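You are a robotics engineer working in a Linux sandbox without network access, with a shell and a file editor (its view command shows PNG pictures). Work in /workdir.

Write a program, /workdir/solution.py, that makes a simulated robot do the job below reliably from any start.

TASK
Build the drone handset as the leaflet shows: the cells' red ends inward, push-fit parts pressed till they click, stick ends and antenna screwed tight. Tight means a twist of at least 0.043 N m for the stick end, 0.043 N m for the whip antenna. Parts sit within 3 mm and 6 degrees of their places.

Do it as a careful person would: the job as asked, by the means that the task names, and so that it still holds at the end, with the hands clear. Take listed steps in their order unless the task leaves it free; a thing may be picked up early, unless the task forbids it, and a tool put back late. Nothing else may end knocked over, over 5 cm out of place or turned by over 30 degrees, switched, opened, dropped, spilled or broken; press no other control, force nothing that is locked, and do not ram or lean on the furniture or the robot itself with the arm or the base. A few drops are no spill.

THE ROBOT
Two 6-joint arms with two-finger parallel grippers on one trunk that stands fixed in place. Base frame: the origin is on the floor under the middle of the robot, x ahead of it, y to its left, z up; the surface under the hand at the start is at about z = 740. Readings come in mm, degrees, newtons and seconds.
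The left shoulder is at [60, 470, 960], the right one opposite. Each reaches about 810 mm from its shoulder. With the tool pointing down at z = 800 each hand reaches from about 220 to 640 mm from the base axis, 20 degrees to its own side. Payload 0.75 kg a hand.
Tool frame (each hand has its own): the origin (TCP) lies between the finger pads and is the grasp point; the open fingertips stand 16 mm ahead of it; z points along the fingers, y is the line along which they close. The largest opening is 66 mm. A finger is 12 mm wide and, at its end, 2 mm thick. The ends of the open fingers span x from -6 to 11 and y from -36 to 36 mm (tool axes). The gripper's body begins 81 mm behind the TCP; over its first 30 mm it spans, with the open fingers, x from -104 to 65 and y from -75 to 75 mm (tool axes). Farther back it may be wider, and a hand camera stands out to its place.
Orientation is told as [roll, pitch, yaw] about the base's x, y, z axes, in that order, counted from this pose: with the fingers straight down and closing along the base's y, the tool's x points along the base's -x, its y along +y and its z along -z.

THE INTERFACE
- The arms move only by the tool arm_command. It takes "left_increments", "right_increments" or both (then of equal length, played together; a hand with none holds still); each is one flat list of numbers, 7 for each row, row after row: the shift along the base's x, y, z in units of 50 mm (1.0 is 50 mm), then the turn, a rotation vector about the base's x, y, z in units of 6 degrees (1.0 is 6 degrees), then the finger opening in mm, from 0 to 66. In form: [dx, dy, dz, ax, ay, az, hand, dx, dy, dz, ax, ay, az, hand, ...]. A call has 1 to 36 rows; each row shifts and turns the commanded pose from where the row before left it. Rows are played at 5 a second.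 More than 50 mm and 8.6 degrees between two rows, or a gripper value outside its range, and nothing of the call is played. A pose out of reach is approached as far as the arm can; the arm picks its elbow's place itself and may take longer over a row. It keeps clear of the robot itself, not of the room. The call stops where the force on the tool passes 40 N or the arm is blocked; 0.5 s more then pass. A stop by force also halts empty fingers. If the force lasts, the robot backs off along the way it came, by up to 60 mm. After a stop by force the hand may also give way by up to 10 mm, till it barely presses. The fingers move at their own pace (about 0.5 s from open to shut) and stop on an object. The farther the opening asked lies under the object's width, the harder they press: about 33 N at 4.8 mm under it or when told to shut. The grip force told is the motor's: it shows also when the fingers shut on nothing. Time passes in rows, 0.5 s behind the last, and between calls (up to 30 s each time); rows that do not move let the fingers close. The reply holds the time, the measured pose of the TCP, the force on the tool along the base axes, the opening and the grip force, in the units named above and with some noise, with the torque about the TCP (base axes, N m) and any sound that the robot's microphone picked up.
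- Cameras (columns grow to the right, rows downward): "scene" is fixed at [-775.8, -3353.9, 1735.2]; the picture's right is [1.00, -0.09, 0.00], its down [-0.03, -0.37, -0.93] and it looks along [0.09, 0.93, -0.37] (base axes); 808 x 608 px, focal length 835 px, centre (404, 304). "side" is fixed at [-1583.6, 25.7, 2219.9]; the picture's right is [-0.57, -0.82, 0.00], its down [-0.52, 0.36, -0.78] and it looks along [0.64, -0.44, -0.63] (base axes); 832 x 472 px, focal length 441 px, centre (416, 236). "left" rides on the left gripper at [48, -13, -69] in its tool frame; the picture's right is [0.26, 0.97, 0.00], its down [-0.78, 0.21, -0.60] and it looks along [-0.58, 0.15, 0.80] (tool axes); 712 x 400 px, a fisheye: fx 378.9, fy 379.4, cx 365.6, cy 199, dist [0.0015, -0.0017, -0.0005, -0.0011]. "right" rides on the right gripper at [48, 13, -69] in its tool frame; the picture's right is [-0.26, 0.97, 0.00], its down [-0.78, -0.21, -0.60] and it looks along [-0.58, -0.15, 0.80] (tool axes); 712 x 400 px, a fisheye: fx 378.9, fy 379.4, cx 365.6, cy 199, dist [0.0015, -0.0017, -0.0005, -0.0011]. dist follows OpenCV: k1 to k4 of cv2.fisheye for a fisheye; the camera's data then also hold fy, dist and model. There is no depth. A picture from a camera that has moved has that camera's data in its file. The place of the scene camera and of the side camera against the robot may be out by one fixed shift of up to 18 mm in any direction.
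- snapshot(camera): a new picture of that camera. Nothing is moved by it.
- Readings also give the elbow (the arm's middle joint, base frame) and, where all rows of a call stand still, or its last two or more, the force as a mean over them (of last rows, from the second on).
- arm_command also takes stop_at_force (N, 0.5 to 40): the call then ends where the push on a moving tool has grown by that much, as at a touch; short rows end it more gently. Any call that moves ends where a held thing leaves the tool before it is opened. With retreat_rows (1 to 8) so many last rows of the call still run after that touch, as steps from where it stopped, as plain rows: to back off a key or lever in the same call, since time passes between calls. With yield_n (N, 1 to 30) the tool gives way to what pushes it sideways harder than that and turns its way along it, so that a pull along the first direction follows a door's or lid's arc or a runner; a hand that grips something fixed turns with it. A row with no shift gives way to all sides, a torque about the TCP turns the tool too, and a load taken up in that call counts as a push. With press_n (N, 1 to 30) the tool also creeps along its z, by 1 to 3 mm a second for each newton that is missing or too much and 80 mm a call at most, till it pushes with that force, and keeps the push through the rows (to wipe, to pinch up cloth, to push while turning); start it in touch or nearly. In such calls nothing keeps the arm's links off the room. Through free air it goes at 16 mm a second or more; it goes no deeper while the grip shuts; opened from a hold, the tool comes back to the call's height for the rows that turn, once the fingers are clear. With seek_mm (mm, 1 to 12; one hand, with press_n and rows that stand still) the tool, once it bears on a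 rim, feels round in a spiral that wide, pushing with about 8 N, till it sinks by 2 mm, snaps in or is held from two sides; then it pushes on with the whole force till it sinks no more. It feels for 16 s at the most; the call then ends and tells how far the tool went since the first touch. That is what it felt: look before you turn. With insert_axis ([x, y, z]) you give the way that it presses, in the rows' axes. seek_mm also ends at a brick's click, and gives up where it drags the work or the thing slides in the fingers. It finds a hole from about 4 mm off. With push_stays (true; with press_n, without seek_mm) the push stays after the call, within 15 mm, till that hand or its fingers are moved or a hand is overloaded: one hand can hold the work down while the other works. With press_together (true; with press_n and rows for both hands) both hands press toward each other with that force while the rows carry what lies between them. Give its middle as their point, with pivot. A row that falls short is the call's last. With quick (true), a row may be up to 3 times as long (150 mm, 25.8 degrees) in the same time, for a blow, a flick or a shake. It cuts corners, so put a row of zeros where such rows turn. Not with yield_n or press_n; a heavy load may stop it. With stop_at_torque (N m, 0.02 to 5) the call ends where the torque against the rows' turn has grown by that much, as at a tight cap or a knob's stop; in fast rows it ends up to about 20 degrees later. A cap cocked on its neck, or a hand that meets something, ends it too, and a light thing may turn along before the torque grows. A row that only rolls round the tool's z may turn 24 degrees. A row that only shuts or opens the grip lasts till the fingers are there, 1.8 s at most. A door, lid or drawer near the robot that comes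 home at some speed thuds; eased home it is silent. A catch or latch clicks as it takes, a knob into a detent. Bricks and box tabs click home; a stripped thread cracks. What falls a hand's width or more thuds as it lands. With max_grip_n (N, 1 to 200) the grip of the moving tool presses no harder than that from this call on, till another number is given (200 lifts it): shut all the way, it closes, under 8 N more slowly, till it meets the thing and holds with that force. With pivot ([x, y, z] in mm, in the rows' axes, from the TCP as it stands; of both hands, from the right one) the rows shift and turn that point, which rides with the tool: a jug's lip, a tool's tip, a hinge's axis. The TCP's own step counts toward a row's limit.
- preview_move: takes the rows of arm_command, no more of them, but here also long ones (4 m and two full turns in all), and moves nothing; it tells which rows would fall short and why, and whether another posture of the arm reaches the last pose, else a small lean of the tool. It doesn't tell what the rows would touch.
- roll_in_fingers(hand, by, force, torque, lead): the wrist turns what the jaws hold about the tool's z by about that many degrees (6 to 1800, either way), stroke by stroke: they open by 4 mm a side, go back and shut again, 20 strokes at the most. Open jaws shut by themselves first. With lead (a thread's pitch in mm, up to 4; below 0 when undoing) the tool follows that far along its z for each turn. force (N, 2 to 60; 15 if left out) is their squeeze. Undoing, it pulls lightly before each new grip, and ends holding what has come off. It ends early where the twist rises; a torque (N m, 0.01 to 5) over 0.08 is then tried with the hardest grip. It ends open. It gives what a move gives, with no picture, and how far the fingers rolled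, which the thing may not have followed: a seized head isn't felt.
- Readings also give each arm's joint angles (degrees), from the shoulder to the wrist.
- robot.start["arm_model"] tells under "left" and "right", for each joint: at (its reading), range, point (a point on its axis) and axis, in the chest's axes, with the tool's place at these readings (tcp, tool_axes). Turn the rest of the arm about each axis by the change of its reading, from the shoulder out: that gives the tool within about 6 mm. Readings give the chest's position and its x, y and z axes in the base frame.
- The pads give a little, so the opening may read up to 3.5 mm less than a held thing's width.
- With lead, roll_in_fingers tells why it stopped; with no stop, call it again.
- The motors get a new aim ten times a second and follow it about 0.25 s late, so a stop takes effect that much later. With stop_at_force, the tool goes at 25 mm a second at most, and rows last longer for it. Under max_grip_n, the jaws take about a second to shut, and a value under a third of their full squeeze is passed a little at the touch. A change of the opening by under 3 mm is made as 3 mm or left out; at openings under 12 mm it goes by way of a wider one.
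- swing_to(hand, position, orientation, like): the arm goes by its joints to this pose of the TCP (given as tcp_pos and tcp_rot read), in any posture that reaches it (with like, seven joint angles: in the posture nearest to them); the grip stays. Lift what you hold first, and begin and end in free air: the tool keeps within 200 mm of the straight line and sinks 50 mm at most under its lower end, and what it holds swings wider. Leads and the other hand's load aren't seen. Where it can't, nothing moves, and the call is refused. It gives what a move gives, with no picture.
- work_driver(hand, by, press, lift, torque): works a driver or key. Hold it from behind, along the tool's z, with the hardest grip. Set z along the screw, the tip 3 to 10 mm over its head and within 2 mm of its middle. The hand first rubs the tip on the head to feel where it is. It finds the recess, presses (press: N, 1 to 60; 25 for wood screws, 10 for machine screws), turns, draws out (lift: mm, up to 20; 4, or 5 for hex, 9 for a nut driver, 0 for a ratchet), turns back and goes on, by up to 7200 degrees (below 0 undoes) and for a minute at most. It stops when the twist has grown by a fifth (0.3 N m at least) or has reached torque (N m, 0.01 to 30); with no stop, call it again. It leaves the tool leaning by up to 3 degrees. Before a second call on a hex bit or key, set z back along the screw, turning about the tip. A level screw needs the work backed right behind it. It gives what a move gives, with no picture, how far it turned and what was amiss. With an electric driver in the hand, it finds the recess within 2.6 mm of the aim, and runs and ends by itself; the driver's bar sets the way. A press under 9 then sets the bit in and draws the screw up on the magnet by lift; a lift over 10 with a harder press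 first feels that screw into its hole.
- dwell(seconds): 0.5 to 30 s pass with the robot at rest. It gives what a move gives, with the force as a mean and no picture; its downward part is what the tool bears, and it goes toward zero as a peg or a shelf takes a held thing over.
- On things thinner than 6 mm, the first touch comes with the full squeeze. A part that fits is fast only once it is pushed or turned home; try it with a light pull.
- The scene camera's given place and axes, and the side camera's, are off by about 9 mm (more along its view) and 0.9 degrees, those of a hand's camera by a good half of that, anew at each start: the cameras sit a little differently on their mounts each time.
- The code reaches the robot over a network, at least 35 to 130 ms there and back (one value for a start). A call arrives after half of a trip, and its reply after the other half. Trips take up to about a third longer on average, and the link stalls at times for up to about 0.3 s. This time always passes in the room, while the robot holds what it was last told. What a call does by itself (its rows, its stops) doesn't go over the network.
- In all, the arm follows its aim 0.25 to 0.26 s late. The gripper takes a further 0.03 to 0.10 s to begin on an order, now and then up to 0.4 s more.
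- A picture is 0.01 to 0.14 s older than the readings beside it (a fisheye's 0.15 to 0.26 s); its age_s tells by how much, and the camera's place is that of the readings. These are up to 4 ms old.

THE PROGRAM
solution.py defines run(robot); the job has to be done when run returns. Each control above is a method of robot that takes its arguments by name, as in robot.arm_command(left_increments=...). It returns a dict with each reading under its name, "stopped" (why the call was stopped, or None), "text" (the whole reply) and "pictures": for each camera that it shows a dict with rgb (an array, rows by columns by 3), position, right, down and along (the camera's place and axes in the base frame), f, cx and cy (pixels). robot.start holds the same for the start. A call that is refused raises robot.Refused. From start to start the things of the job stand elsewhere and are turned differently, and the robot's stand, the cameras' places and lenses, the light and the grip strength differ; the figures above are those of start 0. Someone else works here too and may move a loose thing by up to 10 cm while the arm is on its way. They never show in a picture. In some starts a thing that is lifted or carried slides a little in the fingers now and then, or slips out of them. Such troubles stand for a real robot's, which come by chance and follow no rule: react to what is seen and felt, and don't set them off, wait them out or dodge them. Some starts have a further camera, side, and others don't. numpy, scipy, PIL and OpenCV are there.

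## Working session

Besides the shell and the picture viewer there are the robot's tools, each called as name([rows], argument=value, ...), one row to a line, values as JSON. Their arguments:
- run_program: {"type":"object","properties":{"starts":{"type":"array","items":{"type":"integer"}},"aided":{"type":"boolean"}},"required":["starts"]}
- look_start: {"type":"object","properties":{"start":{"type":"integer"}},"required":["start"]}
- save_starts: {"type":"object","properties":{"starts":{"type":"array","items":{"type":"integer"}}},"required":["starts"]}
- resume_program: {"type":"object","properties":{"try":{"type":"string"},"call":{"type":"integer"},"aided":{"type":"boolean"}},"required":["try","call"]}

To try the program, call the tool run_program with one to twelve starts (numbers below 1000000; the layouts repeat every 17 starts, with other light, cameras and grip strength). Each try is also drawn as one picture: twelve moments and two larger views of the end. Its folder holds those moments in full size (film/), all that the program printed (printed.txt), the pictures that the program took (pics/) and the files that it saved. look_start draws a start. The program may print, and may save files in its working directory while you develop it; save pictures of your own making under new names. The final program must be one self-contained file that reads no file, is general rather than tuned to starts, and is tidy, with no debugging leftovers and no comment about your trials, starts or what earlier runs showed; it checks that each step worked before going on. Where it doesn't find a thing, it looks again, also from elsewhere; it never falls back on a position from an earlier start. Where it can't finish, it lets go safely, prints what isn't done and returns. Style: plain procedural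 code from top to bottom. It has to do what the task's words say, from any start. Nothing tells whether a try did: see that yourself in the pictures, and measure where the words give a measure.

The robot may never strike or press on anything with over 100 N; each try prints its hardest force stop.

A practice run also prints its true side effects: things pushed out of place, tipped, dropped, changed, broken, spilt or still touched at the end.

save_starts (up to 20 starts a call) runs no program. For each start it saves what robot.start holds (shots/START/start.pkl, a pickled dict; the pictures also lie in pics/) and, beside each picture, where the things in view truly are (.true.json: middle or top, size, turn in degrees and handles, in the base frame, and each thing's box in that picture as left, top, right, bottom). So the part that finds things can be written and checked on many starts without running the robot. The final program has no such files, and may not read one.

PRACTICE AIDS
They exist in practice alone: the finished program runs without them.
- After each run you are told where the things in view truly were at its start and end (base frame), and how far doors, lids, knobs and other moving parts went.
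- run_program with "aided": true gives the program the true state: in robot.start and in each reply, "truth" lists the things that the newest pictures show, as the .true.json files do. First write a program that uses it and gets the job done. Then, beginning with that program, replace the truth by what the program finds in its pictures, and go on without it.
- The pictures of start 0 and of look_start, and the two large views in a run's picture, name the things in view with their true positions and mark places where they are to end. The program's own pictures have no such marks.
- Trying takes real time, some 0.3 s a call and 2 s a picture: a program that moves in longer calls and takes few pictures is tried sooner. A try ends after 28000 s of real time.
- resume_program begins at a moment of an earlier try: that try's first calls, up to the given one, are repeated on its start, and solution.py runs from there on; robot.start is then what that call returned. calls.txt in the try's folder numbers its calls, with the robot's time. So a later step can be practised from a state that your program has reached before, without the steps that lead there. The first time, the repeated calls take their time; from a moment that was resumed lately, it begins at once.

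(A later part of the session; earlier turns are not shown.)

View /workdir/v/b.png

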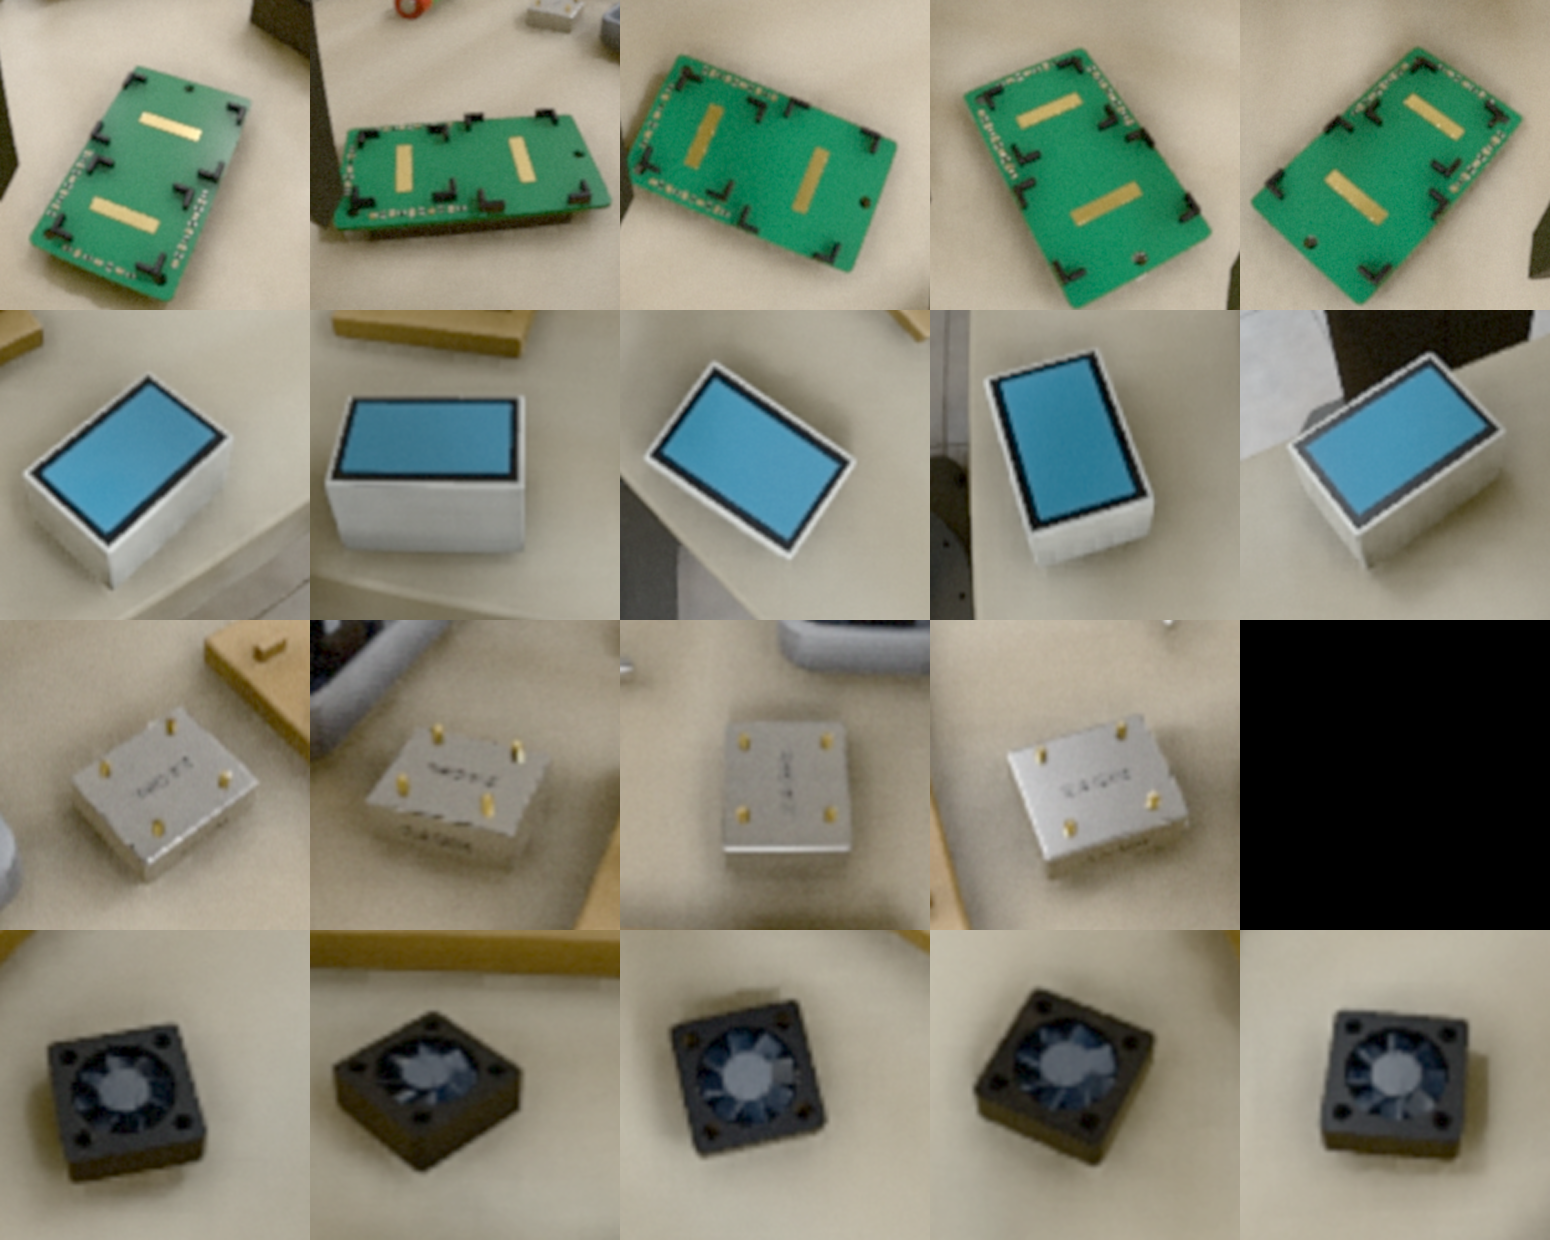

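View /workdir/v/a.png

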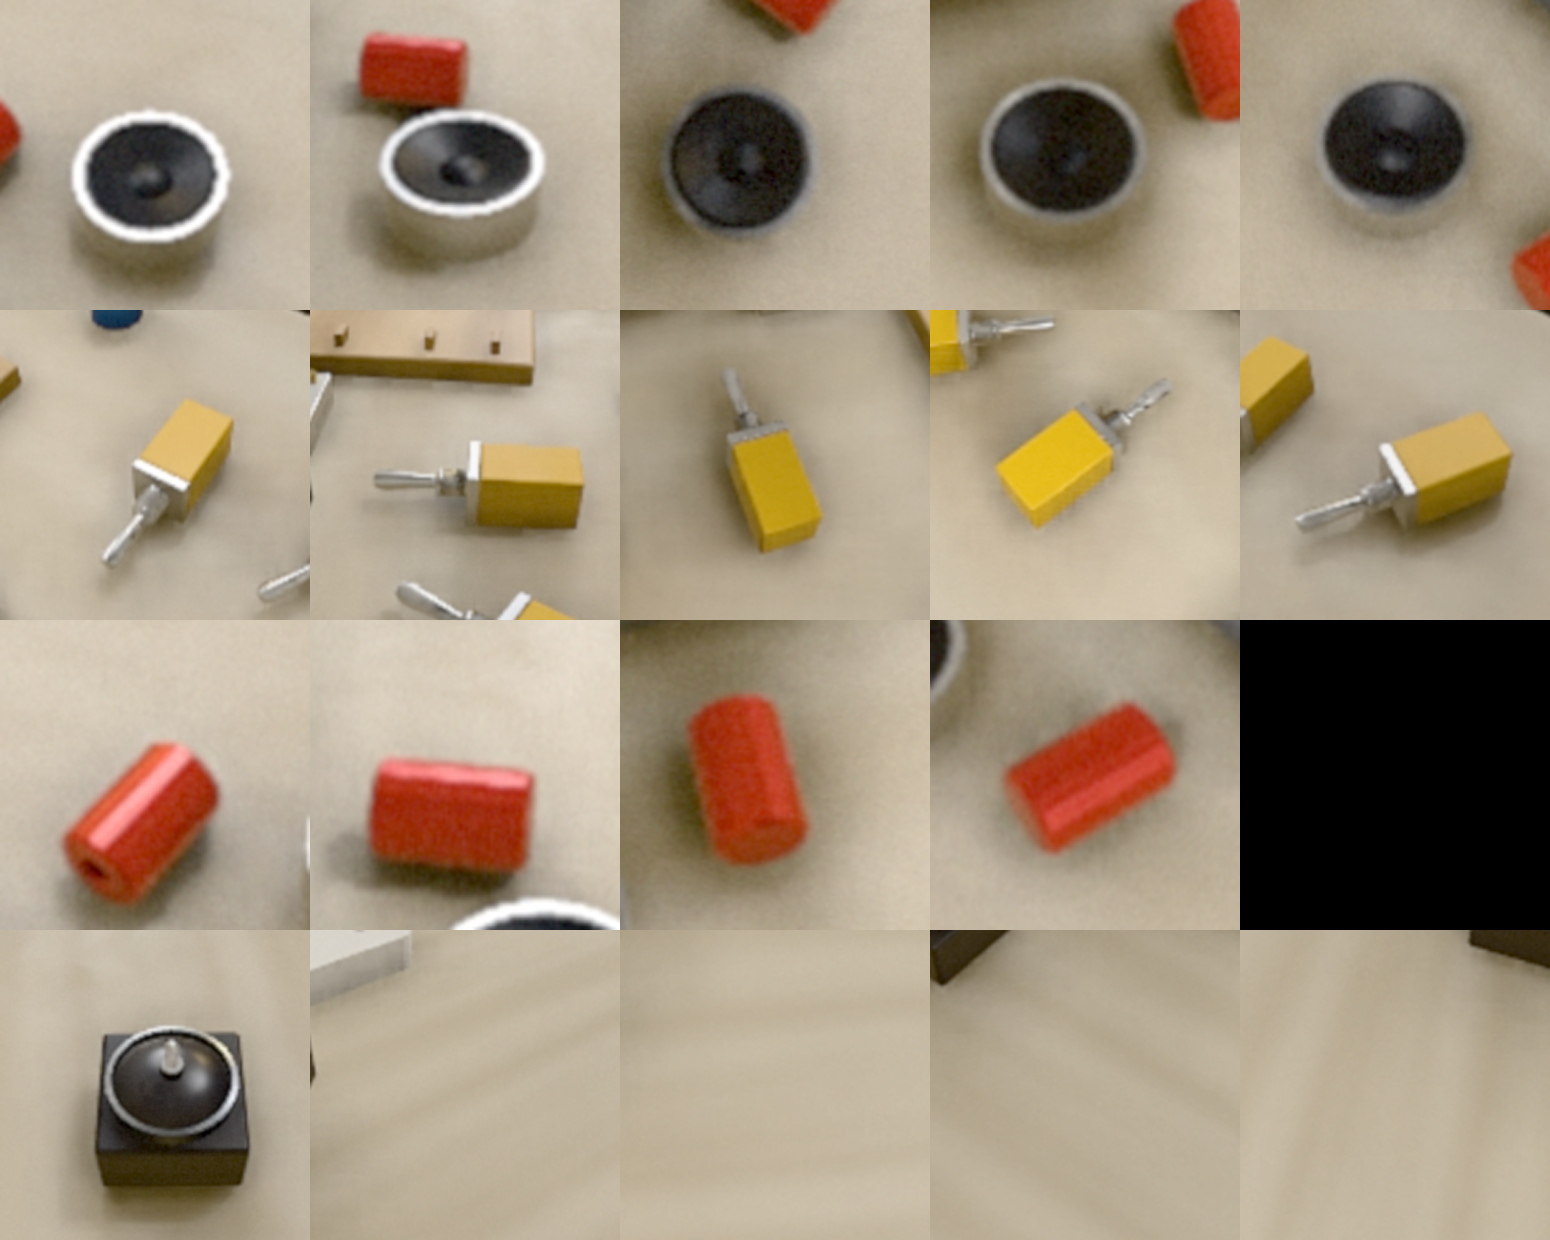

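```bash
cd /workdir; ls; ls dev runs; cat dev/base.py
```

```text
dev
pics
runs
shots
solution.py
start0
up.py
v
dev:
__pycache__
base.py
crops.py
fitmodel.py
kin0.pkl
kin3.pkl
kin5.pkl
kin8.pkl
sfm.pkl
sfm.py
shellfit.pkl
shellfit2.pkl
vis.py

runs:
002_start1
003_start0
004_start5
005_start5
006_start0
006_start3
006_start5
006_start8
007_start3
007_start5
import os;os.environ["OMP_NUM_THREADS"]="1";os.environ["OPENBLAS_NUM_THREADS"]="1"
import numpy as np, pickle, time, cv2
from scipy.spatial.transform import Rotation as Ro
np.set_printoptions(precision=2,suppress=True,linewidth=200)
R0=np.diag([-1.,1,-1])
def Rof(rpy): return Ro.from_euler('xyz',rpy,degrees=True).as_matrix()@R0
def rpy_of(R): return Ro.from_matrix(R@R0).as_euler('xyz',degrees=True)
def Rx(a): a=np.radians(a);c,s=np.cos(a),np.sin(a);return np.array([[1,0,0],[0,c,-s],[0,s,c]])
def Ry(a): a=np.radians(a);c,s=np.cos(a),np.sin(a);return np.array([[c,0,s],[0,1,0],[-s,0,c]])
def Rz(a): a=np.radians(a);c,s=np.cos(a),np.sin(a);return np.array([[c,-s,0],[s,c,0],[0,0,1]])
def rv(R): return Ro.from_matrix(R).as_rotvec(degrees=True)
def Rv(w): return Ro.from_rotvec(w,degrees=True).as_matrix()
def T(R=None,p=None):
    M=np.eye(4)
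    if R is not None: M[:3,:3]=R
    if p is not None: M[:3,3]=p
    return M
inv=np.linalg.inv
SG={'left':-1,'right':1}
def sh(h): return np.array([60,-470*SG[h],960.])
def qof(r,h):
    q=np.array(r[h+'_joint angles'])[[0,1,3,4,5,6]]
    return q*np.array([SG[h],1,1,SG[h],1,SG[h]])
def fk(h,q):
    R=Rz(q[0])@Ry(q[1]); p=sh(h)+R@[60,0,300]
    R=R@Ry(q[2]); p=p+R@[0,0,300]
    R=R@Rz(q[3])@Ry(q[4])@Rz(q[5])
    return T(R,p+R@[0,0,199.8])
def ik(h,M):
    w=M[:3,3]-199.8*M[:3,2]-sh(h)
    az=np.degrees(np.arctan2(w[1],w[0])); d=np.linalg.norm(w); L=np.hypot(60,300); o=np.degrees(np.arctan2(60,300))
    c=(d*d-L*L-9e4)/(2*L*300)
    if abs(c)>1: return None
    e=np.arccos(c); a=np.degrees(np.arctan2(np.hypot(w[0],w[1]),w[2])-np.arctan2(300*np.sin(e),L+300*np.cos(e)))
    q1=a-o;q2=np.degrees(e)+o
    W=(Rz(az)@Ry(q1+q2)).T@M[:3,:3]
    q4=np.degrees(np.arccos(np.clip(W[2,2],-1,1)));q3=np.degrees(np.arctan2(W[1,2],W[0,2]));q5=np.degrees(np.arctan2(W[2,1],-W[2,0]))
    return np.array([az,q1,q2,q3,q4,q5])
def ok(q): return q is not None and -100<q[1]<68 and 22<q[2]<170 and abs(q[3])<120 and 10<q[4]<123 and abs(q[5])<170
def read(r,h): return T(Rof(r[h+'_tcp_rot']),r[h+'_tcp_pos'])
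def camT(p): return T(np.array([p['right'],p['down'],p['along']]).T,p['position'])
def mount(h):
    s=-SG[h]
    al=np.array([-0.5765,0.1526*s,0.8027]);al/=np.linalg.norm(al)
    ri=np.array([0.256*s,0.9667,0]);ri-=al*(al@ri);ri/=np.linalg.norm(ri)
    return T(np.array([ri,np.cross(al,ri),al]).T,[47.8,-12.7*s,-69.6])
class Rig:
    def __init__(s,robot):
        s.robot=robot;s.r=robot.start;s.log=[];s.g={h:s.r[h+'_finger_gap'] for h in SG};s.n=0
    def pose(s,h): return read(s.r,h)
    def rows(s,h,rows,**kw):
        t=time.time()
        s.r=s.robot.arm_command(**{h+'_increments':[float(x) for r in rows for x in r]},**kw);s.n+=1
        s.log.append(dict(n=s.n,kind='move',h=h,rows=np.array(rows),kw=kw,r={k:v for k,v in s.r.items() if k!='pictures'},dt=time.time()-t))
        return s.r
    def delta(s,h,d,w=(0,0,0),g=None,step=30,hold=1,**kw):
        if g is not None: s.g[h]=g
        d=np.array(d,float);w=np.array(w,float)
        n=int(max(1,np.ceil(np.linalg.norm(d)/step),np.ceil(np.linalg.norm(w)/7)))
        return s.rows(h,[list(d/n/50)+list(w/n/6)+[s.g[h]]]*n+[[0]*6+[s.g[h]]]*hold,**kw)
    def go(s,h,M,g=None,**kw):
        C=s.pose(h)
        return s.delta(h,M[:3,3]-C[:3,3],rv(M[:3,:3]@C[:3,:3].T),g,**kw)
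    def snap(s,h,tag=''):
        t=time.time()
        r=s.robot.snapshot(camera=h);s.n+=1
        s.log.append(dict(n=s.n,kind='snap',h=h,pic=r['pictures'][h],r={k:v for k,v in s.r.items() if k!='pictures'},truth=r.get('truth'),tag=tag,dt=time.time()-t))
        return r['pictures'][h]
    def save(s): pickle.dump(s.log,open('log.pkl','wb'))
def look(h,target,dist,az,el,minz=800):
    # camera looks at target; az: direction of view in plan, el: degrees below horizontal
    al=np.array([np.cos(np.radians(az))*np.cos(np.radians(el)),np.sin(np.radians(az))*np.cos(np.radians(el)),-np.sin(np.radians(el))])
    ri=np.array([-np.sin(np.radians(az)),np.cos(np.radians(az)),0])
    C=T(np.array([ri,np.cross(al,ri),al]).T,np.array(target)-dist*al)
    return C@inv(mount(h))
FX,FY,CX,CY=378.9,379.4,365.6,199.0
KD=np.array([0.0015,-0.0017,-0.0005,-0.0011])
def proj(X):
    r=np.hypot(X[...,0],X[...,1])+1e-9; t=np.arctan2(r,X[...,2]); t2=t*t
    d=t*(1+t2*(KD[0]+t2*(KD[1]+t2*(KD[2]+t2*KD[3]))))/r
    return np.stack([FX*d*X[...,0]+CX,FY*d*X[...,1]+CY],-1)
def rays(u):
    x=(u[...,0]-CX)/FX;y=(u[...,1]-CY)/FY;d=np.hypot(x,y)+1e-9;t=d.copy()
    for i in range(4):
        t2=t*t;t=d/(1+t2*(KD[0]+t2*(KD[1]+t2*(KD[2]+t2*KD[3]))))
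    s=np.sin(t)/d
    return np.stack([x*s,y*s,np.cos(t)],-1)
def app(M,X): return X@M[:3,:3].T+M[:3,3]
def ortho(rgb,C,z,x0,x1,y0,y1,s):
    # C: camera pose in the frame; picture with +X right, +Y up
    xs=np.arange(x0,x1,1/s);ys=np.arange(y1,y0,-1/s)
    P=np.stack(np.broadcast_arrays(xs[None],ys[:,None],z),-1).astype(float)
    u=proj(app(inv(C),P)).astype(np.float32)
    return cv2.remap(rgb,u[...,0],u[...,1],cv2.INTER_CUBIC)
def travel(g,h,M,gap=None,hold=2,step=30,**kw):
    if gap is not None: g.g[h]=gap
    C=g.pose(h);q0=qof(g.r,h);q1=ik(h,M)
    n=int(max(1,np.ceil(np.linalg.norm(M[:3,3]-C[:3,3])/step),np.ceil(max(np.abs(q1-q0).max(),np.linalg.norm(rv(M[:3,:3]@C[:3,:3].T)))/6)))
    while True:
        Rs=[C[:3,:3]]+[fk(h,q0+(q1-q0)*(i+1)/n)[:3,:3] for i in range(n)]
        rows=[list((M[:3,3]-C[:3,3])/n/50)+list(rv(b@a.T)/6)+[g.g[h]] for a,b in zip(Rs,Rs[1:])]
        if max(np.linalg.norm(r[3:6]) for r in rows)<1.4: break
        n+=1
    rows+=[[0]*6+[g.g[h]]]*hold
    while rows:
        r=g.rows(h,rows[:36],**kw);rows=rows[36:]
    return r
def cmdto(g,h,M,gap=None,hold=2,step=30,**kw):
    if not hasattr(g,'c'): g.c={k:read(g.robot.start,k) for k in SG}
    if gap is not None: g.g[h]=gap
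    C=g.c[h];q0=ik(h,C);q1=ik(h,M)
    n=int(max(1,np.ceil(np.linalg.norm(M[:3,3]-C[:3,3])/step),np.ceil(max(np.abs(q1-q0).max(),np.linalg.norm(rv(M[:3,:3]@C[:3,:3].T)))/6)))
    while True:
        Ms=[C]+[fk(h,q0+(q1-q0)*(i+1)/n) for i in range(n)]
        rows=[list((b[:3,3]-a[:3,3])/50)+list(rv(b[:3,:3]@a[:3,:3].T)/6)+[g.g[h]] for a,b in zip(Ms,Ms[1:])]
        if max(np.linalg.norm(r[3:6]) for r in rows)<1.4 and max(np.linalg.norm(r[:3]) for r in rows)<.95: break
        n+=1
    rows+=[[0]*6+[g.g[h]]]*hold
    while rows:
        r=g.rows(h,rows[:36],**kw);rows=rows[36:]
    g.c[h]=M;g.log[-1]['cmd']=M
    return r
def jac(h,q):
    M=fk(h,q);J=np.zeros((6,6))
    for j in range(6):
        d=q.copy();d[j]+=1e-3;N=fk(h,d);J[:3,j]=(N[:3,3]-M[:3,3])/1000/np.radians(1e-3);J[3:,j]=rv(N[:3,:3]@M[:3,:3].T)/1e-3
    return J
```

```bash
cd /workdir; cat dev/vis.py; cat dev/fitmodel.py; cat dev/crops.py; cat solution.py
```

```text
from base import *
cv2.setNumThreads(1)
COUNTS=None
def loft(low,top,colour,smooth=False,edges=True):
    low,top=np.array(low,float),np.array(top,float)
    n=len(low);mid=(low.mean(0)+top.mean(0))/2;nxt=np.roll(np.arange(n),-1)
    area=lambda p:np.cross(p,p[nxt]).sum(0)
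    N=np.vstack([np.cross(low[nxt]-top,top[nxt]-low),area(low-mid),area(top-mid)])
    on=np.vstack([low,low[0],top[0]])
    N/=np.linalg.norm(N,axis=1)[:,None]
    N*=np.sign(((on-mid)*N).sum(1))[:,None]
    k=np.arange(n)
    v=np.vstack([low,top])
    return dict(N=N,d=(N*on).sum(1),mid=mid,rad=np.linalg.norm(v-mid,axis=1).max(),colour=np.array(colour,float),v=v,edges=edges,
        a=np.vstack([low,top,low]),b=np.vstack([low[nxt],top[nxt],top]),n1=np.vstack([N[k],N[k],N[k]]),n2=np.vstack([N[k*0+n],N[k*0+n+1],N[(k-1)%n]]),
        soft=np.r_[np.zeros(2*n,bool),np.full(n,smooth)])
def prism(poly,z0,z1,colour,smooth=False,edges=True):
    poly=np.array(poly,float)
    return loft(np.c_[poly,np.full(len(poly),z0)],np.c_[poly,np.full(len(poly),z1)],colour,smooth,edges)
def box(x,y,w,d,z0,z1,colour,turn=0,edges=True):
    return prism(np.array([[-w,-d],[w,-d],[w,d],[-w,d]])/2@Rz(turn)[:2,:2].T+[x,y],z0,z1,colour,edges=edges)
def cyl(x,y,r,z0,z1,colour,r1=None,edges=True,n=24):
    a=np.arange(n)*2*np.pi/n;c=np.c_[np.cos(a),np.sin(a),0*a]*(1+(1-np.cos(np.pi/n))/2)
    return loft(c*r+[x,y,z0],c*(r if r1 is None else r1)+[x,y,z1],colour,True,edges)
def arc(x,y,r0,r1,z0,z1,colour,a0=0,a1=360,n=16):
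    out=[]
    for i in range(n):
        u,v=(Rz(a0+(a1-a0)*k/n)[:2,0] for k in (i,i+1))
        out.append(prism(np.array([u*r0,u*r1,v*r1,v*r0])+[x,y],z0,z1,colour,True))
    return out
def moved(prims,M):
    R=M[:3,:3];out=[]
    for p in prims:
        q=dict(p)
        for k in ('a','b','mid','v'): q[k]=app(M,p[k])
        for k in ('N','n1','n2'): q[k]=p[k]@R.T
        q['d']=p['d']+q['N']@M[:3,3]
        out.append(q)
    return out
def model(prims,step=2.0,counts=None):
    use=[(k,p) for k,p in enumerate(prims) if p['edges']]
    a,b,n1,n2,soft=(np.concatenate([p[key] for _,p in use]) for key in ('a','b','n1','n2','soft'))
    owner=np.concatenate([np.full(len(p['a']),k) for k,p in use])
    L=np.linalg.norm(b-a,axis=1)+1e-9
    cnt=np.maximum(1,np.round(L/step)).astype(int) if counts is None else counts
    e=np.repeat(np.arange(len(L)),cnt);f=(np.arange(len(e))-np.repeat(np.cumsum(cnt)-cnt,cnt)+.5)/cnt[e]
    return dict(prims=prims,P=a[e]+(b-a)[e]*f[:,None],t=((b-a)/L[:,None])[e],n1=n1[e],n2=n2[e],soft=soft[e],owner=owner[e],len=(L/cnt)[e],counts=cnt)
def cast(prims,o,dirs):
    best=np.full(len(dirs),np.inf);who=np.full(len(dirs),-1);nor=np.zeros((len(dirs),3))
    for k,p in enumerate(prims):
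        c=p['mid']-o;gap=c@c-p['rad']**2
        idx=np.nonzero(dirs@c>np.sqrt(gap))[0] if gap>0 else np.arange(len(dirs))
        if not len(idx): continue
        den=dirs[idx]@p['N'].T
        t=(p['d']-p['N']@o)/np.where(np.abs(den)<1e-9,1e-9,den)
        tin=np.where(den<-1e-9,t,-np.inf);face=tin.argmax(1);tin=tin.max(1)
        hit=(tin<np.where(den<-1e-9,np.inf,t).min(1))&(tin>0)&(tin<best[idx]+1e-6)
        idx=idx[hit];best[idx]=tin[hit];who[idx]=k;nor[idx]=p['N'][face[hit]]
    return best,who,nor
TABLE=np.array([1.,1.,1.])
def shade(prims,who,nor,up,back=(.62,.57,.46)):
    col=np.array([p['colour'] for p in prims]+[back])[who]
    return col*np.where(who<0,1,0.45+0.55*np.clip(nor@up,-.3,1))[:,None]
def render(prims,M,up=(0,0,1),sub=1):
    u=np.stack(np.meshgrid(np.arange(0,712,sub),np.arange(0,400,sub)),-1).astype(float)
    d,who,nor=cast(prims,inv(M)[:3,3],rays(u).reshape(-1,3)@M[:3,:3])
    return shade(prims,who,nor,np.array(up)).reshape(u.shape[:2]+(3,)),who.reshape(u.shape[:2])
def outline(m,M,up=(0,0,1),others=(),mask=None,back=(.62,.57,.46)):
    # M: model -> camera
    o=inv(M)[:3,3];view=o-m['P']
    f1,f2=(view*m['n1']).sum(1)>0,(view*m['n2']).sum(1)>0
    idx=np.nonzero(np.where(m['soft'],f1!=f2,f1|f2))[0]
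    X=app(M,m['P'][idx]);u=proj(X)
    keep=(X[:,2]>5)&(u[:,0]>4)&(u[:,0]<707)&(u[:,1]>4)&(u[:,1]<395)
    if mask is not None: keep[keep]=mask[u[keep,1].round().astype(int),u[keep,0].round().astype(int)]>0
    idx,X,u=idx[keep],X[keep],u[keep]
    t=(proj(X+0.01*m['t'][idx]@M[:3,:3].T)-u)/0.01;L=np.linalg.norm(t,axis=1)+1e-9
    n=np.c_[-t[:,1],t[:,0]]/L[:,None]
    prims=list(m['prims'])+list(others);k=len(idx);dist=np.linalg.norm(X,axis=1)
    d,who,nor=cast(prims,o,rays(np.vstack([u-.05*n,u+.05*n,u-1.2*n,u+1.2*n]))@M[:3,:3])
    d,who=d.reshape(4,k),who.reshape(4,k)
    col=shade(prims,who.ravel(),nor,np.array(up),back).reshape(4,k,3)
    seen=(np.abs(d[:2]-dist)<1.0).any(0)&(d[:2].min(0)>dist-1.0)
    diff=col[3]-col[2];edge=np.abs(col[1]-col[0]).max(1)
    unknown=np.isnan(diff).any(1)
    keep=seen&(unknown|((edge>0.04)&(np.abs(diff).max(1)>0.04)))
    return dict(idx=idx[keep],P=m['P'][idx[keep]],n=n[keep],diff=diff[keep],w=np.minimum(L*m['len'][idx],8)[keep]/4,lo=col[2][keep],hi=col[3][keep],who=who[2:,keep])
def candidates(img,o,M,reach):
    u=proj(app(M,o['P']));n=o['n'];t=np.c_[n[:,1],-n[:,0]]
    s=np.arange(-reach-1.5,reach+1.6,0.5)
    prof=0
    for k in (-1.3,0,1.3):
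        g=(u[:,None]+s[None,:,None]*n[:,None]+k*t[:,None]).astype(np.float32)
        prof=prof+cv2.remap(img,g[...,0],g[...,1],cv2.INTER_CUBIC,borderMode=cv2.BORDER_REPLICATE)/3
    g=(prof[:,4:]-prof[:,:-4])/2;s=s[2:-2]
    e=np.nan_to_num(o['diff']);size=np.linalg.norm(e,axis=1);e=e/(size[:,None]+1e-9)
    mag=np.linalg.norm(g,axis=2);along=(g*e[:,None]).sum(2)
    r=np.where(size[:,None]>0,np.maximum(along,0)**2/(mag+1e-6),mag)
    a,b,c=r[:,:-2],r[:,1:-1],r[:,2:]
    peak=np.where((b>a)&(b>=c),b,0)
    top=np.argsort(-peak,axis=1)[:,:4];take=lambda z:np.take_along_axis(z,top,1)
    off=s[1:-1][top]+0.25*(take(a)-take(c))/np.minimum(take(a)-2*take(b)+take(c),-1e-9)
    st=take(peak);st=st**2/(st**2+(0.012+0.03*size[:,None])**2)
    return (u*n).sum(1)[:,None]+np.where(st>0,off,0),st
def twist(d): return T(Rv(d[:3]),d[3:])
def untwist(M): return np.r_[rv(M[:3,:3]),M[:3,3]]
def slopes(o,M):
    X=app(M,o['P']);u=proj(X);n=o['n']
    G=np.stack([((proj(X+0.01*M[:3,k])-u)*n).sum(1)/0.01 for k in range(3)],1)
    return (u*n).sum(1),np.c_[np.cross(o['P'],G)*np.pi/180,G]
def settle(o,cand,M,M0,prior,sigmas):
    pos,st=cand
    for s in sigmas:
        now,J=slopes(o,M);r=pos-now[:,None]
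        w=st*np.exp(-r*r/(2*s*s));tot=w.sum(1)
        e=(w*r).sum(1)/(tot+1e-9);W=o['w']*tot/(tot+0.25)
        H=(J.T*W)@J/(0.5+s)**2/2
        M=M@twist(np.linalg.solve(H+prior,J.T@(W*e)/(0.5+s)**2/2-prior@untwist(inv(M0)@M)))
    return M,H,e,W,(o['w']*w.max(1)).sum()/(o['w'].sum()+1e-9)
def fit(img,m,M,prior,reach=(10,4,2.5),M0=None,**kw):
    M0=M if M0 is None else M0
    for R in reach:
        o=outline(m,M,**kw)
        if len(o['P'])<8: return dict(M=M,score=0,n=0,H=np.zeros((6,6)))
        cand=candidates(img,o,M,R)
        M,H,e,W,score=settle(o,cand,M,M0,prior,np.geomspace(max(R/2,.9),.9,8 if R>5 else 4))
    return dict(M=M,score=score,n=o['w'].sum(),H=H,o=o,e=e,W=W)
def prep(rgb): return cv2.GaussianBlur(rgb.astype(np.float32)/255,(0,0),0.6)
def draw(rgb,o,M,s=2,W=None,im=None,gamma=0.7):
    if im is None: im=cv2.resize((255*(rgb[...,::-1]/255.)**gamma).astype(np.uint8),None,fx=s,fy=s,interpolation=cv2.INTER_CUBIC)
    u=(proj(app(M,o['P']))+.5)*s-.5
    for k,p in enumerate(u):
        c=(0,255,255) if W is None or W[k]>0.4*o['w'][k] else (255,0,255)
        t=np.array([o['n'][k,1],-o['n'][k,0]])*1.2
        cv2.line(im,tuple(((p-t)*16).astype(int)),tuple(((p+t)*16).astype(int)),c,1,cv2.LINE_AA,4)
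    return im
def info(rot,pos): return np.diag(1/np.r_[np.broadcast_to(rot,3),np.broadcast_to(pos,3)].astype(float)**2)
def gradient(img,sigma=1.5):
    b=cv2.GaussianBlur(img,(0,0),sigma)
    gx,gy=cv2.Sobel(b,-1,1,0,scale=.125),cv2.Sobel(b,-1,0,1,scale=.125)
    mag=np.sqrt((gx*gx+gy*gy).sum(2,keepdims=True))
    k=1/np.sqrt(mag*mag+(0.025/sigma)**2)
    return gx*k,gy*k
def scan(grad,o,M,axes,span,step,most=300):
    pick=np.arange(len(o['P']))[::max(1,len(o['P'])//most)]
    X=app(M,o['P'][pick]);u=proj(X);n=o['n'][pick].astype(np.float32);w=o['w'][pick]
    ticks=np.arange(-round(span/step),round(span/step)+1)*step
    a,b=(z.ravel() for z in np.meshgrid(ticks,ticks))
    A,B=(proj(X+M[:3,:3]@ax)-u for ax in axes)
    g=(u[:,None]+A[:,None]*a[None,:,None]+B[:,None]*b[None,:,None]).astype(np.float32)
    d=sum(cv2.remap(grad[k],g[...,0],g[...,1],cv2.INTER_LINEAR)*n[:,k,None,None] for k in (0,1))
    e=np.nan_to_num(o['diff'][pick]);size=np.linalg.norm(e,axis=1);e=(e/(size[:,None]+1e-9)).astype(np.float32)
    r=np.einsum('nkc,nc->nk',d,e);r=r*np.abs(r)
    r=np.where(size[:,None]>0,np.maximum(r,0.3*r),0.6*(d*d).sum(2))
    sc=(w@r/w.sum()).reshape(len(ticks),-1).astype(np.float32)
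    peaks=np.nonzero((sc>=cv2.dilate(sc,np.ones((3,3)))).ravel())[0]
    peaks=peaks[np.argsort(-sc.ravel()[peaks])]
    return [(sc.ravel()[k],M@T(None,a[k]*np.array(axes[0])+b[k]*np.array(axes[1]))) for k in peaks[:5]]
from vis import *
def fit_params(build,P,views,free,rounds=(8,5,4,3,2.5),prior=info(2,5),step=2.0,sd=2.0,verbose=True,**kw):
    # views: dict(img,M,mask,M0)
    P0=dict(P)
    for R in rounds:
        m=model(build(P),step)
        D=[]
        for k in free:
            Q=dict(P);Q[k]+=0.01;D.append((model(build(Q),step,m['counts'])['P']-m['P'])/0.01)
        D=np.stack(D,-1)
        for v in views:
            v['o']=outline(m,v['M'],mask=v.get('mask'),up=v.get('up',(0,0,1)),**kw);v['c']=candidates(v['img'],v['o'],v['M'],R);v['D']=D[v['o']['idx']];v['P0']=v['o']['P'].copy()
        x=np.zeros(len(free));base=np.array([P[k]-P0[k] for k in free])
        for s in np.geomspace(max(R/2,.8),.8,6):
            A=np.eye(len(free))/sd**2;b=-(x+base)/sd**2;keep=[]
            for v in views:
                o=v['o'];o['P']=v['P0']+v['D']@x
                now,J=slopes(o,v['M']);pos,st=v['c'];r=pos-now[:,None]
                w=st*np.exp(-r*r/(2*s*s));tot=w.sum(1);e=(w*r).sum(1)/(tot+1e-9);v['W']=o['w']*tot/(tot+.25);W=v['W']/(0.5+s)**2/2;v['e']=e
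                Jp=np.einsum('ni,nik->nk',J[:,3:],v['D'])
                pr=v.get('prior',prior)
                Hi=inv((J.T*W)@J+pr);g=J.T@(W*e)-pr@untwist(inv(v['M0'])@v['M']);B=(J.T*W)@Jp
                A+=(Jp.T*W)@Jp-B.T@Hi@B;b+=Jp.T@(W*e)-B.T@Hi@g;keep.append((Hi,g,B))
            dx=np.linalg.solve(A,b);x+=dx
            for v,(Hi,g,B) in zip(views,keep): v['M']=v['M']@twist(Hi@(g-B@dx))
        for k,d in zip(free,x): P[k]+=d
    err=np.sqrt(np.diag(inv(A)))
    if verbose:
        print(' '.join(f'{k}={P[k]:.2f}({e:.2f})' for k,e in zip(free,err)))
        print('rms',[round(float(np.sqrt((v['W']*v['e']**2).sum()/v['W'].sum())),2) for v in views]);print('frac',[round(float(v['W'].sum()/v['o']['w'].sum()),2) for v in views])
    return P
FLOOR=(.37,.38,.41);GREY=(.43,.44,.47);BLACK=(.12,.11,.10);GREEN=(.05,.36,.17);GOLD=(.7,.58,.25);RED=(.65,.08,.06);STEEL=(.6,.6,.6)
def tray(w,d,r,t,z0,z1,colour):
    out=[]
    for s in(-1,1):
        out+=[box(0,s*(d-t)/2,w-2*r,t,z0,z1,colour),box(s*(w-t)/2,0,t,d-2*r,z0,z1,colour)]
    for k,(a,b) in enumerate(((1,1),(-1,1),(-1,-1),(1,-1))): out+=arc(a*(w/2-r),b*(d/2-r),r-t,r,z0,z1,colour,90*k,90*k+90,3)
    return out
SHELL=dict(w=184,d=140,r=7,t=2,h=14,f=2,gx=55,gy=0,gi=23.5,gt=1.6,gl=10,gh=8,sx1=73,sx2=49,sy=52,si=7.5,st=2,sh=10,px=26,py=54,pr=5.5,ph=28,pr2=3,ph2=44,
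 ay=57,ar=4.5,ah=36,ar2=3,ah2=43,ry=-52,ri=13.5,ro=15.5,rh=6,cy=-52,rx=18.5,rt=2,rw=14,rhh=18,c1=34,c2=73,cw=5,ci=9.5,ct=2,ch=12,cb=4,bx=86,bt=2,
 ix=17,iy=37,iy2=-31,ir=1.25,ih=8,tx=38,tw=14,tt=2,th=18,ty=67,tx2=89,ty2=28,tw2=6,ty3=0)
def shell(P):
    globals().update({'_'+k:v for k,v in P.items()})
    o=[box(0,0,_w-4,_d-4,0,_f,FLOOR,edges=False)]+tray(_w,_d,_r,_t,0,_h,GREY)
    for s in(-1,1):
        for a in(-1,1):
            for b in(-1,1):
                o+=[box(s*_gx+a*(_gi+_gt/2),_gy+b*(_gi+_gt-_gl/2),_gt,_gl,_f,_gh,GREY),box(s*_gx+a*(_gi+_gt-_gl/2),_gy+b*(_gi+_gt/2),_gl,_gt,_f,_gh,GREY)]
            for x in(_sx1,_sx2):
                o+=[box(s*x+a*(_si+_st/2),_sy,_st,2*(_si+_st),_f,_sh,BLACK),box(s*x,_sy+a*(_si+_st/2),2*(_si+_st),_st,_f,_sh,BLACK)]
            for x in(_c1,_c2): o+=[box(s*x,_cy+a*(_ci+_ct/2),_cw,_ct,_f,_ch,BLACK)]
            o+=[box(s*_tx,a*_ty,_tw,_tt,_f,_th,GREY),box(s*_tx2,a*_ty2+_ty3,_tt,_tw2,_f,_th,GREY)]
        for x in(_c1,_c2): o+=[box(s*x,_cy,_cw,2*_ci,_f,_cb,BLACK)]
        o+=[cyl(s*_px,_py,_pr,_f,_ph,GREEN),cyl(s*_px,_py,_pr2,_ph,_ph2,STEEL),box(s*_rx,_cy,_rt,_rw,_f,_rhh,RED),box(s*_bx,_cy,_bt,_rw,_f,_rhh,BLACK),cyl(s*_ix,_iy,_ir,_f,_ih,STEEL,n=8)]
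    o+=[cyl(0,_ay,_ar,_f,_ah,GOLD),cyl(0,_ay,_ar2,_ah,_ah2,GOLD),cyl(0,_iy2,_ir,_f,_ih,STEEL,n=8)]+arc(0,_ry,_ri,_ro,_f,_rh,GREY)
    return o
SHELL=dict(w=183,d=139.4,r=7,t=2.1,h=13.6,f=2,gx=55,gy=3,gi=23.6,gt=2.2,gl=11,gh=8.9,sx1=74,sx2=49,sy=52,si=7.6,st=1.8,sh=10.7,px=24,py=54,pr=5.4,ph=26,pr2=2.85,ph2=40.6,
 ay=57,ar=4.2,ah=34.3,ar2=3,ah2=41.1,ry=-50,ri=13.8,ro=16.2,rh=6,cy=-48,rx=18.6,rt=2.2,rw=13.7,rhh=20.9,c1=34,c2=72,cw=5.7,ci=9.55,ct=2.6,ch=16.2,cb=7.1,bx=87.4,bt=2,
 ix=17,iy=39,iy2=-28,ir=1.25,ih=9.6,tx=36,tw=11.8,tt=2.3,th=18.8,ty=65.3,tx2=87.3,ty2=30,tw2=5.8,ty3=0)
def track(log,h,W,mask=None,m=None,span=14):
    m=m or model(shell(SHELL));out=[]
    if mask is None:
        st=np.array([l['pic']['rgb'].max(2) for l in log]);mask=cv2.erode((np.percentile(st,90,axis=0)>60).astype(np.uint8),np.ones((7,7)))
    for l in log:
        M=inv(camT(l['pic']))@W;img=prep(l['pic']['rgb'])
        c=scan(gradient(img,2),outline(m,M,mask=mask),M,np.eye(3)[:2],span,1)
        f=max((fit(img,m,x[1],info(3,10),reach=(8,4),mask=mask) for x in c[:2]),key=lambda f:f['score'])
        f=fit(img,m,f['M'],info(10,30),reach=(3,2.5),mask=mask)
        l['M']=f['M'];l['score']=f['score'];out.append(f)
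    return out
import sys,glob;sys.path.insert(0,'/workdir/dev')
from base import *
A={s:[l for l in pickle.load(open(f'runs/007_start{s}/log.pkl','rb')) if l['kind']=='snap'] for s in (5,3)}
def crop(l,w,s):
    im=l['pic']['rgb'];u=proj(app(inv(camT(l['pic'])),np.array(l['part']['centre'],float)))
    c=cv2.getRectSubPix(im,(w,w),(float(u[0]),float(u[1])))[::-1,::-1,::-1]
    return cv2.resize((255*(c/255.)**0.6).astype(np.uint8),(s,s),interpolation=cv2.INTER_CUBIC)
rows=[]
for spec in sys.argv[1:]:
    s,name,w,k=spec.split(':');ims=[crop(l,int(w),310) for l in A[int(s)] if name in l['tag']][int(k):int(k)+5]
    rows.append(np.hstack(ims+[np.zeros((310,310,3),np.uint8)]*(5-len(ims))))
cv2.imwrite('v/a.png',np.vstack(rows))
import sys;sys.path.insert(0,'/workdir/dev')
from base import *
def run(robot):
    g=Rig(robot);truth=list(robot.start['truth'])
    g.c={k:T(R0,np.array(robot.start[k+'_tcp_pos'])+[0,0,3]) for k in SG}
    park={'right':T(Rof([0,0,0]),[300,-400,1000]),'left':T(Rof([0,0,0]),[300,480,1000])}
    for h in SG: cmdto(g,h,park[h])
    for h in SG:
        cmdto(g,h,T(Rof([0,-30,0]),[560,-SG[h]*330,960]))
        for gap in (66,45,25,12,0,66):
            cmdto(g,h,g.c[h],gap,hold=4);g.snap(h,f'gap{gap}')
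        cmdto(g,h,park[h])
    truth+=[dict(name='front',centre=c) for c in {339:[[605,435,765]],333:[[521,451,765]]}.get(int(robot.start['left_tcp_pos'][0]),[])]
    truth+=[dict(name='antenna',centre=c) for c in {339:[[493,-224,786]]}.get(int(robot.start['left_tcp_pos'][0]),[])]
    for h in SG:
        for t in truth:
            c=np.array(t['centre'],float)
            if (c[1]>0)!=(h=='left'): continue
            rel=c-sh(h);az0=np.degrees(np.arctan2(rel[1],rel[0]))
            d={'front':230,'antenna':190,'stick gimbal':175}.get(t['name'],140)
            for daz,el in ((-90,55),(-30,40),(0,80),(40,60),(110,60)):
                M=look(h,c,d,az0+daz,el)
                q=ik(h,M)
                if not ok(q) or q[2]<28: continue
                up=g.c[h].copy();up[2,3]=max(up[2,3],870)
                if np.linalg.norm(up[:2,3]-M[:2,3])>100:
                    V=M.copy();V[2,3]=880
                    if ok(ik(h,up)): cmdto(g,h,up,hold=0)
                    if ok(ik(h,V)): cmdto(g,h,V,hold=0)
                M[2,3]+=8
                cmdto(g,h,M);g.snap(h,t['name']);g.log[-1]['part']=t
        up=g.c[h].copy();up[2,3]=900
        if ok(ik(h,up)): cmdto(g,h,up,hold=0)
        cmdto(g,h,park[h])
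    for yaw,gap in ((0,66),(-90,66),(-90,14),(-135,14),(60,14)):
        cmdto(g,'left',T(Rof([0,0,yaw]),[330,110,880]),gap)
        cmdto(g,'right',look('right',[330,110,950],300,90,12));g.snap('right','hand')
        if yaw in(0,-90):
            cmdto(g,'right',look('right',[330,110,890],215,90,12));g.snap('right','hand')
            cmdto(g,'right',look('right',[330,110,950],300,90,12))
    g.save()
```

View /workdir/start0/pics/000_side.png

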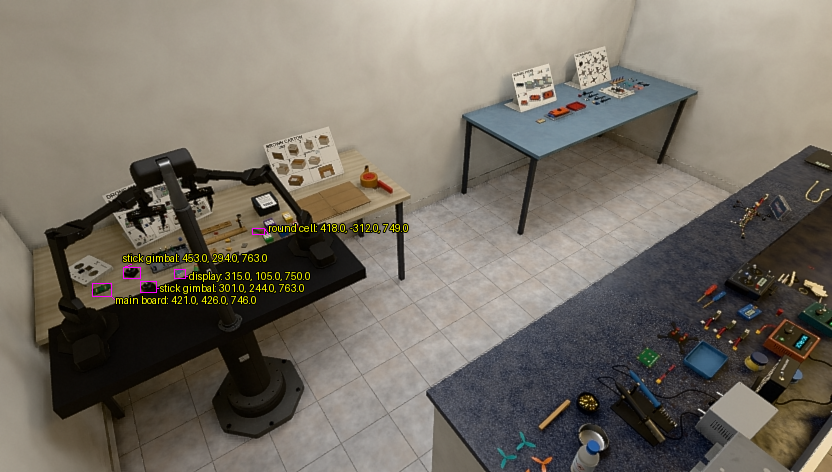

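```bash
cd /workdir; ls start0/pics shots/5 shots/5/pics runs/007_start5 | head -80; python3 - <<'E'
import sys;sys.path.insert(0,'dev')
from base import *
import collections
for s in (5,3):
    L=pickle.load(open(f'runs/007_start{s}/log.pkl','rb'))
    print(collections.Counter(l['tag'] for l in L if l['kind']=='snap'))
E
python3 dev/crops.py 5:knob:110:0 3:knob:110:0 5:'round cell':260:0 3:antenna:260:0
```

```text
runs/007_start5:
calls.txt
film
film.png
log.pkl
pics
printed.txt
solution.py

shots/5:
pics
start.pkl

shots/5/pics:
000_left.json
000_left.png
000_left.true.json
000_right.json
000_right.png
000_right.true.json
000_scene.json
000_scene.png
000_scene.true.json
000_side.json
000_side.png
000_side.true.json

start0/pics:
000_left.json
000_left.png
000_right.json
000_right.png
000_scene.json
000_scene.png
000_side.json
000_side.png
Counter({'toggle switch': 13, 'stick gimbal': 10, 'trim knob': 10, 'hand': 8, 'round speaker': 5, 'cooling fan': 5, 'display': 5, 'stick end': 5, 'antenna': 5, 'gap66': 4, 'main board': 4, 'front': 4, 'radio module': 4, 'gap45': 2, 'gap25': 2, 'gap12': 2, 'gap0': 2, 'round cell': 1})
Counter({'stick gimbal': 10, 'trim knob': 10, 'hand': 8, 'round cell': 6, 'main board': 5, 'round speaker': 5, 'front': 5, 'cooling fan': 5, 'display': 5, 'gap66': 4, 'stick end': 4, 'gap45': 2, 'gap25': 2, 'gap12': 2, 'gap0': 2, 'radio module': 2, 'toggle switch': 2})
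```

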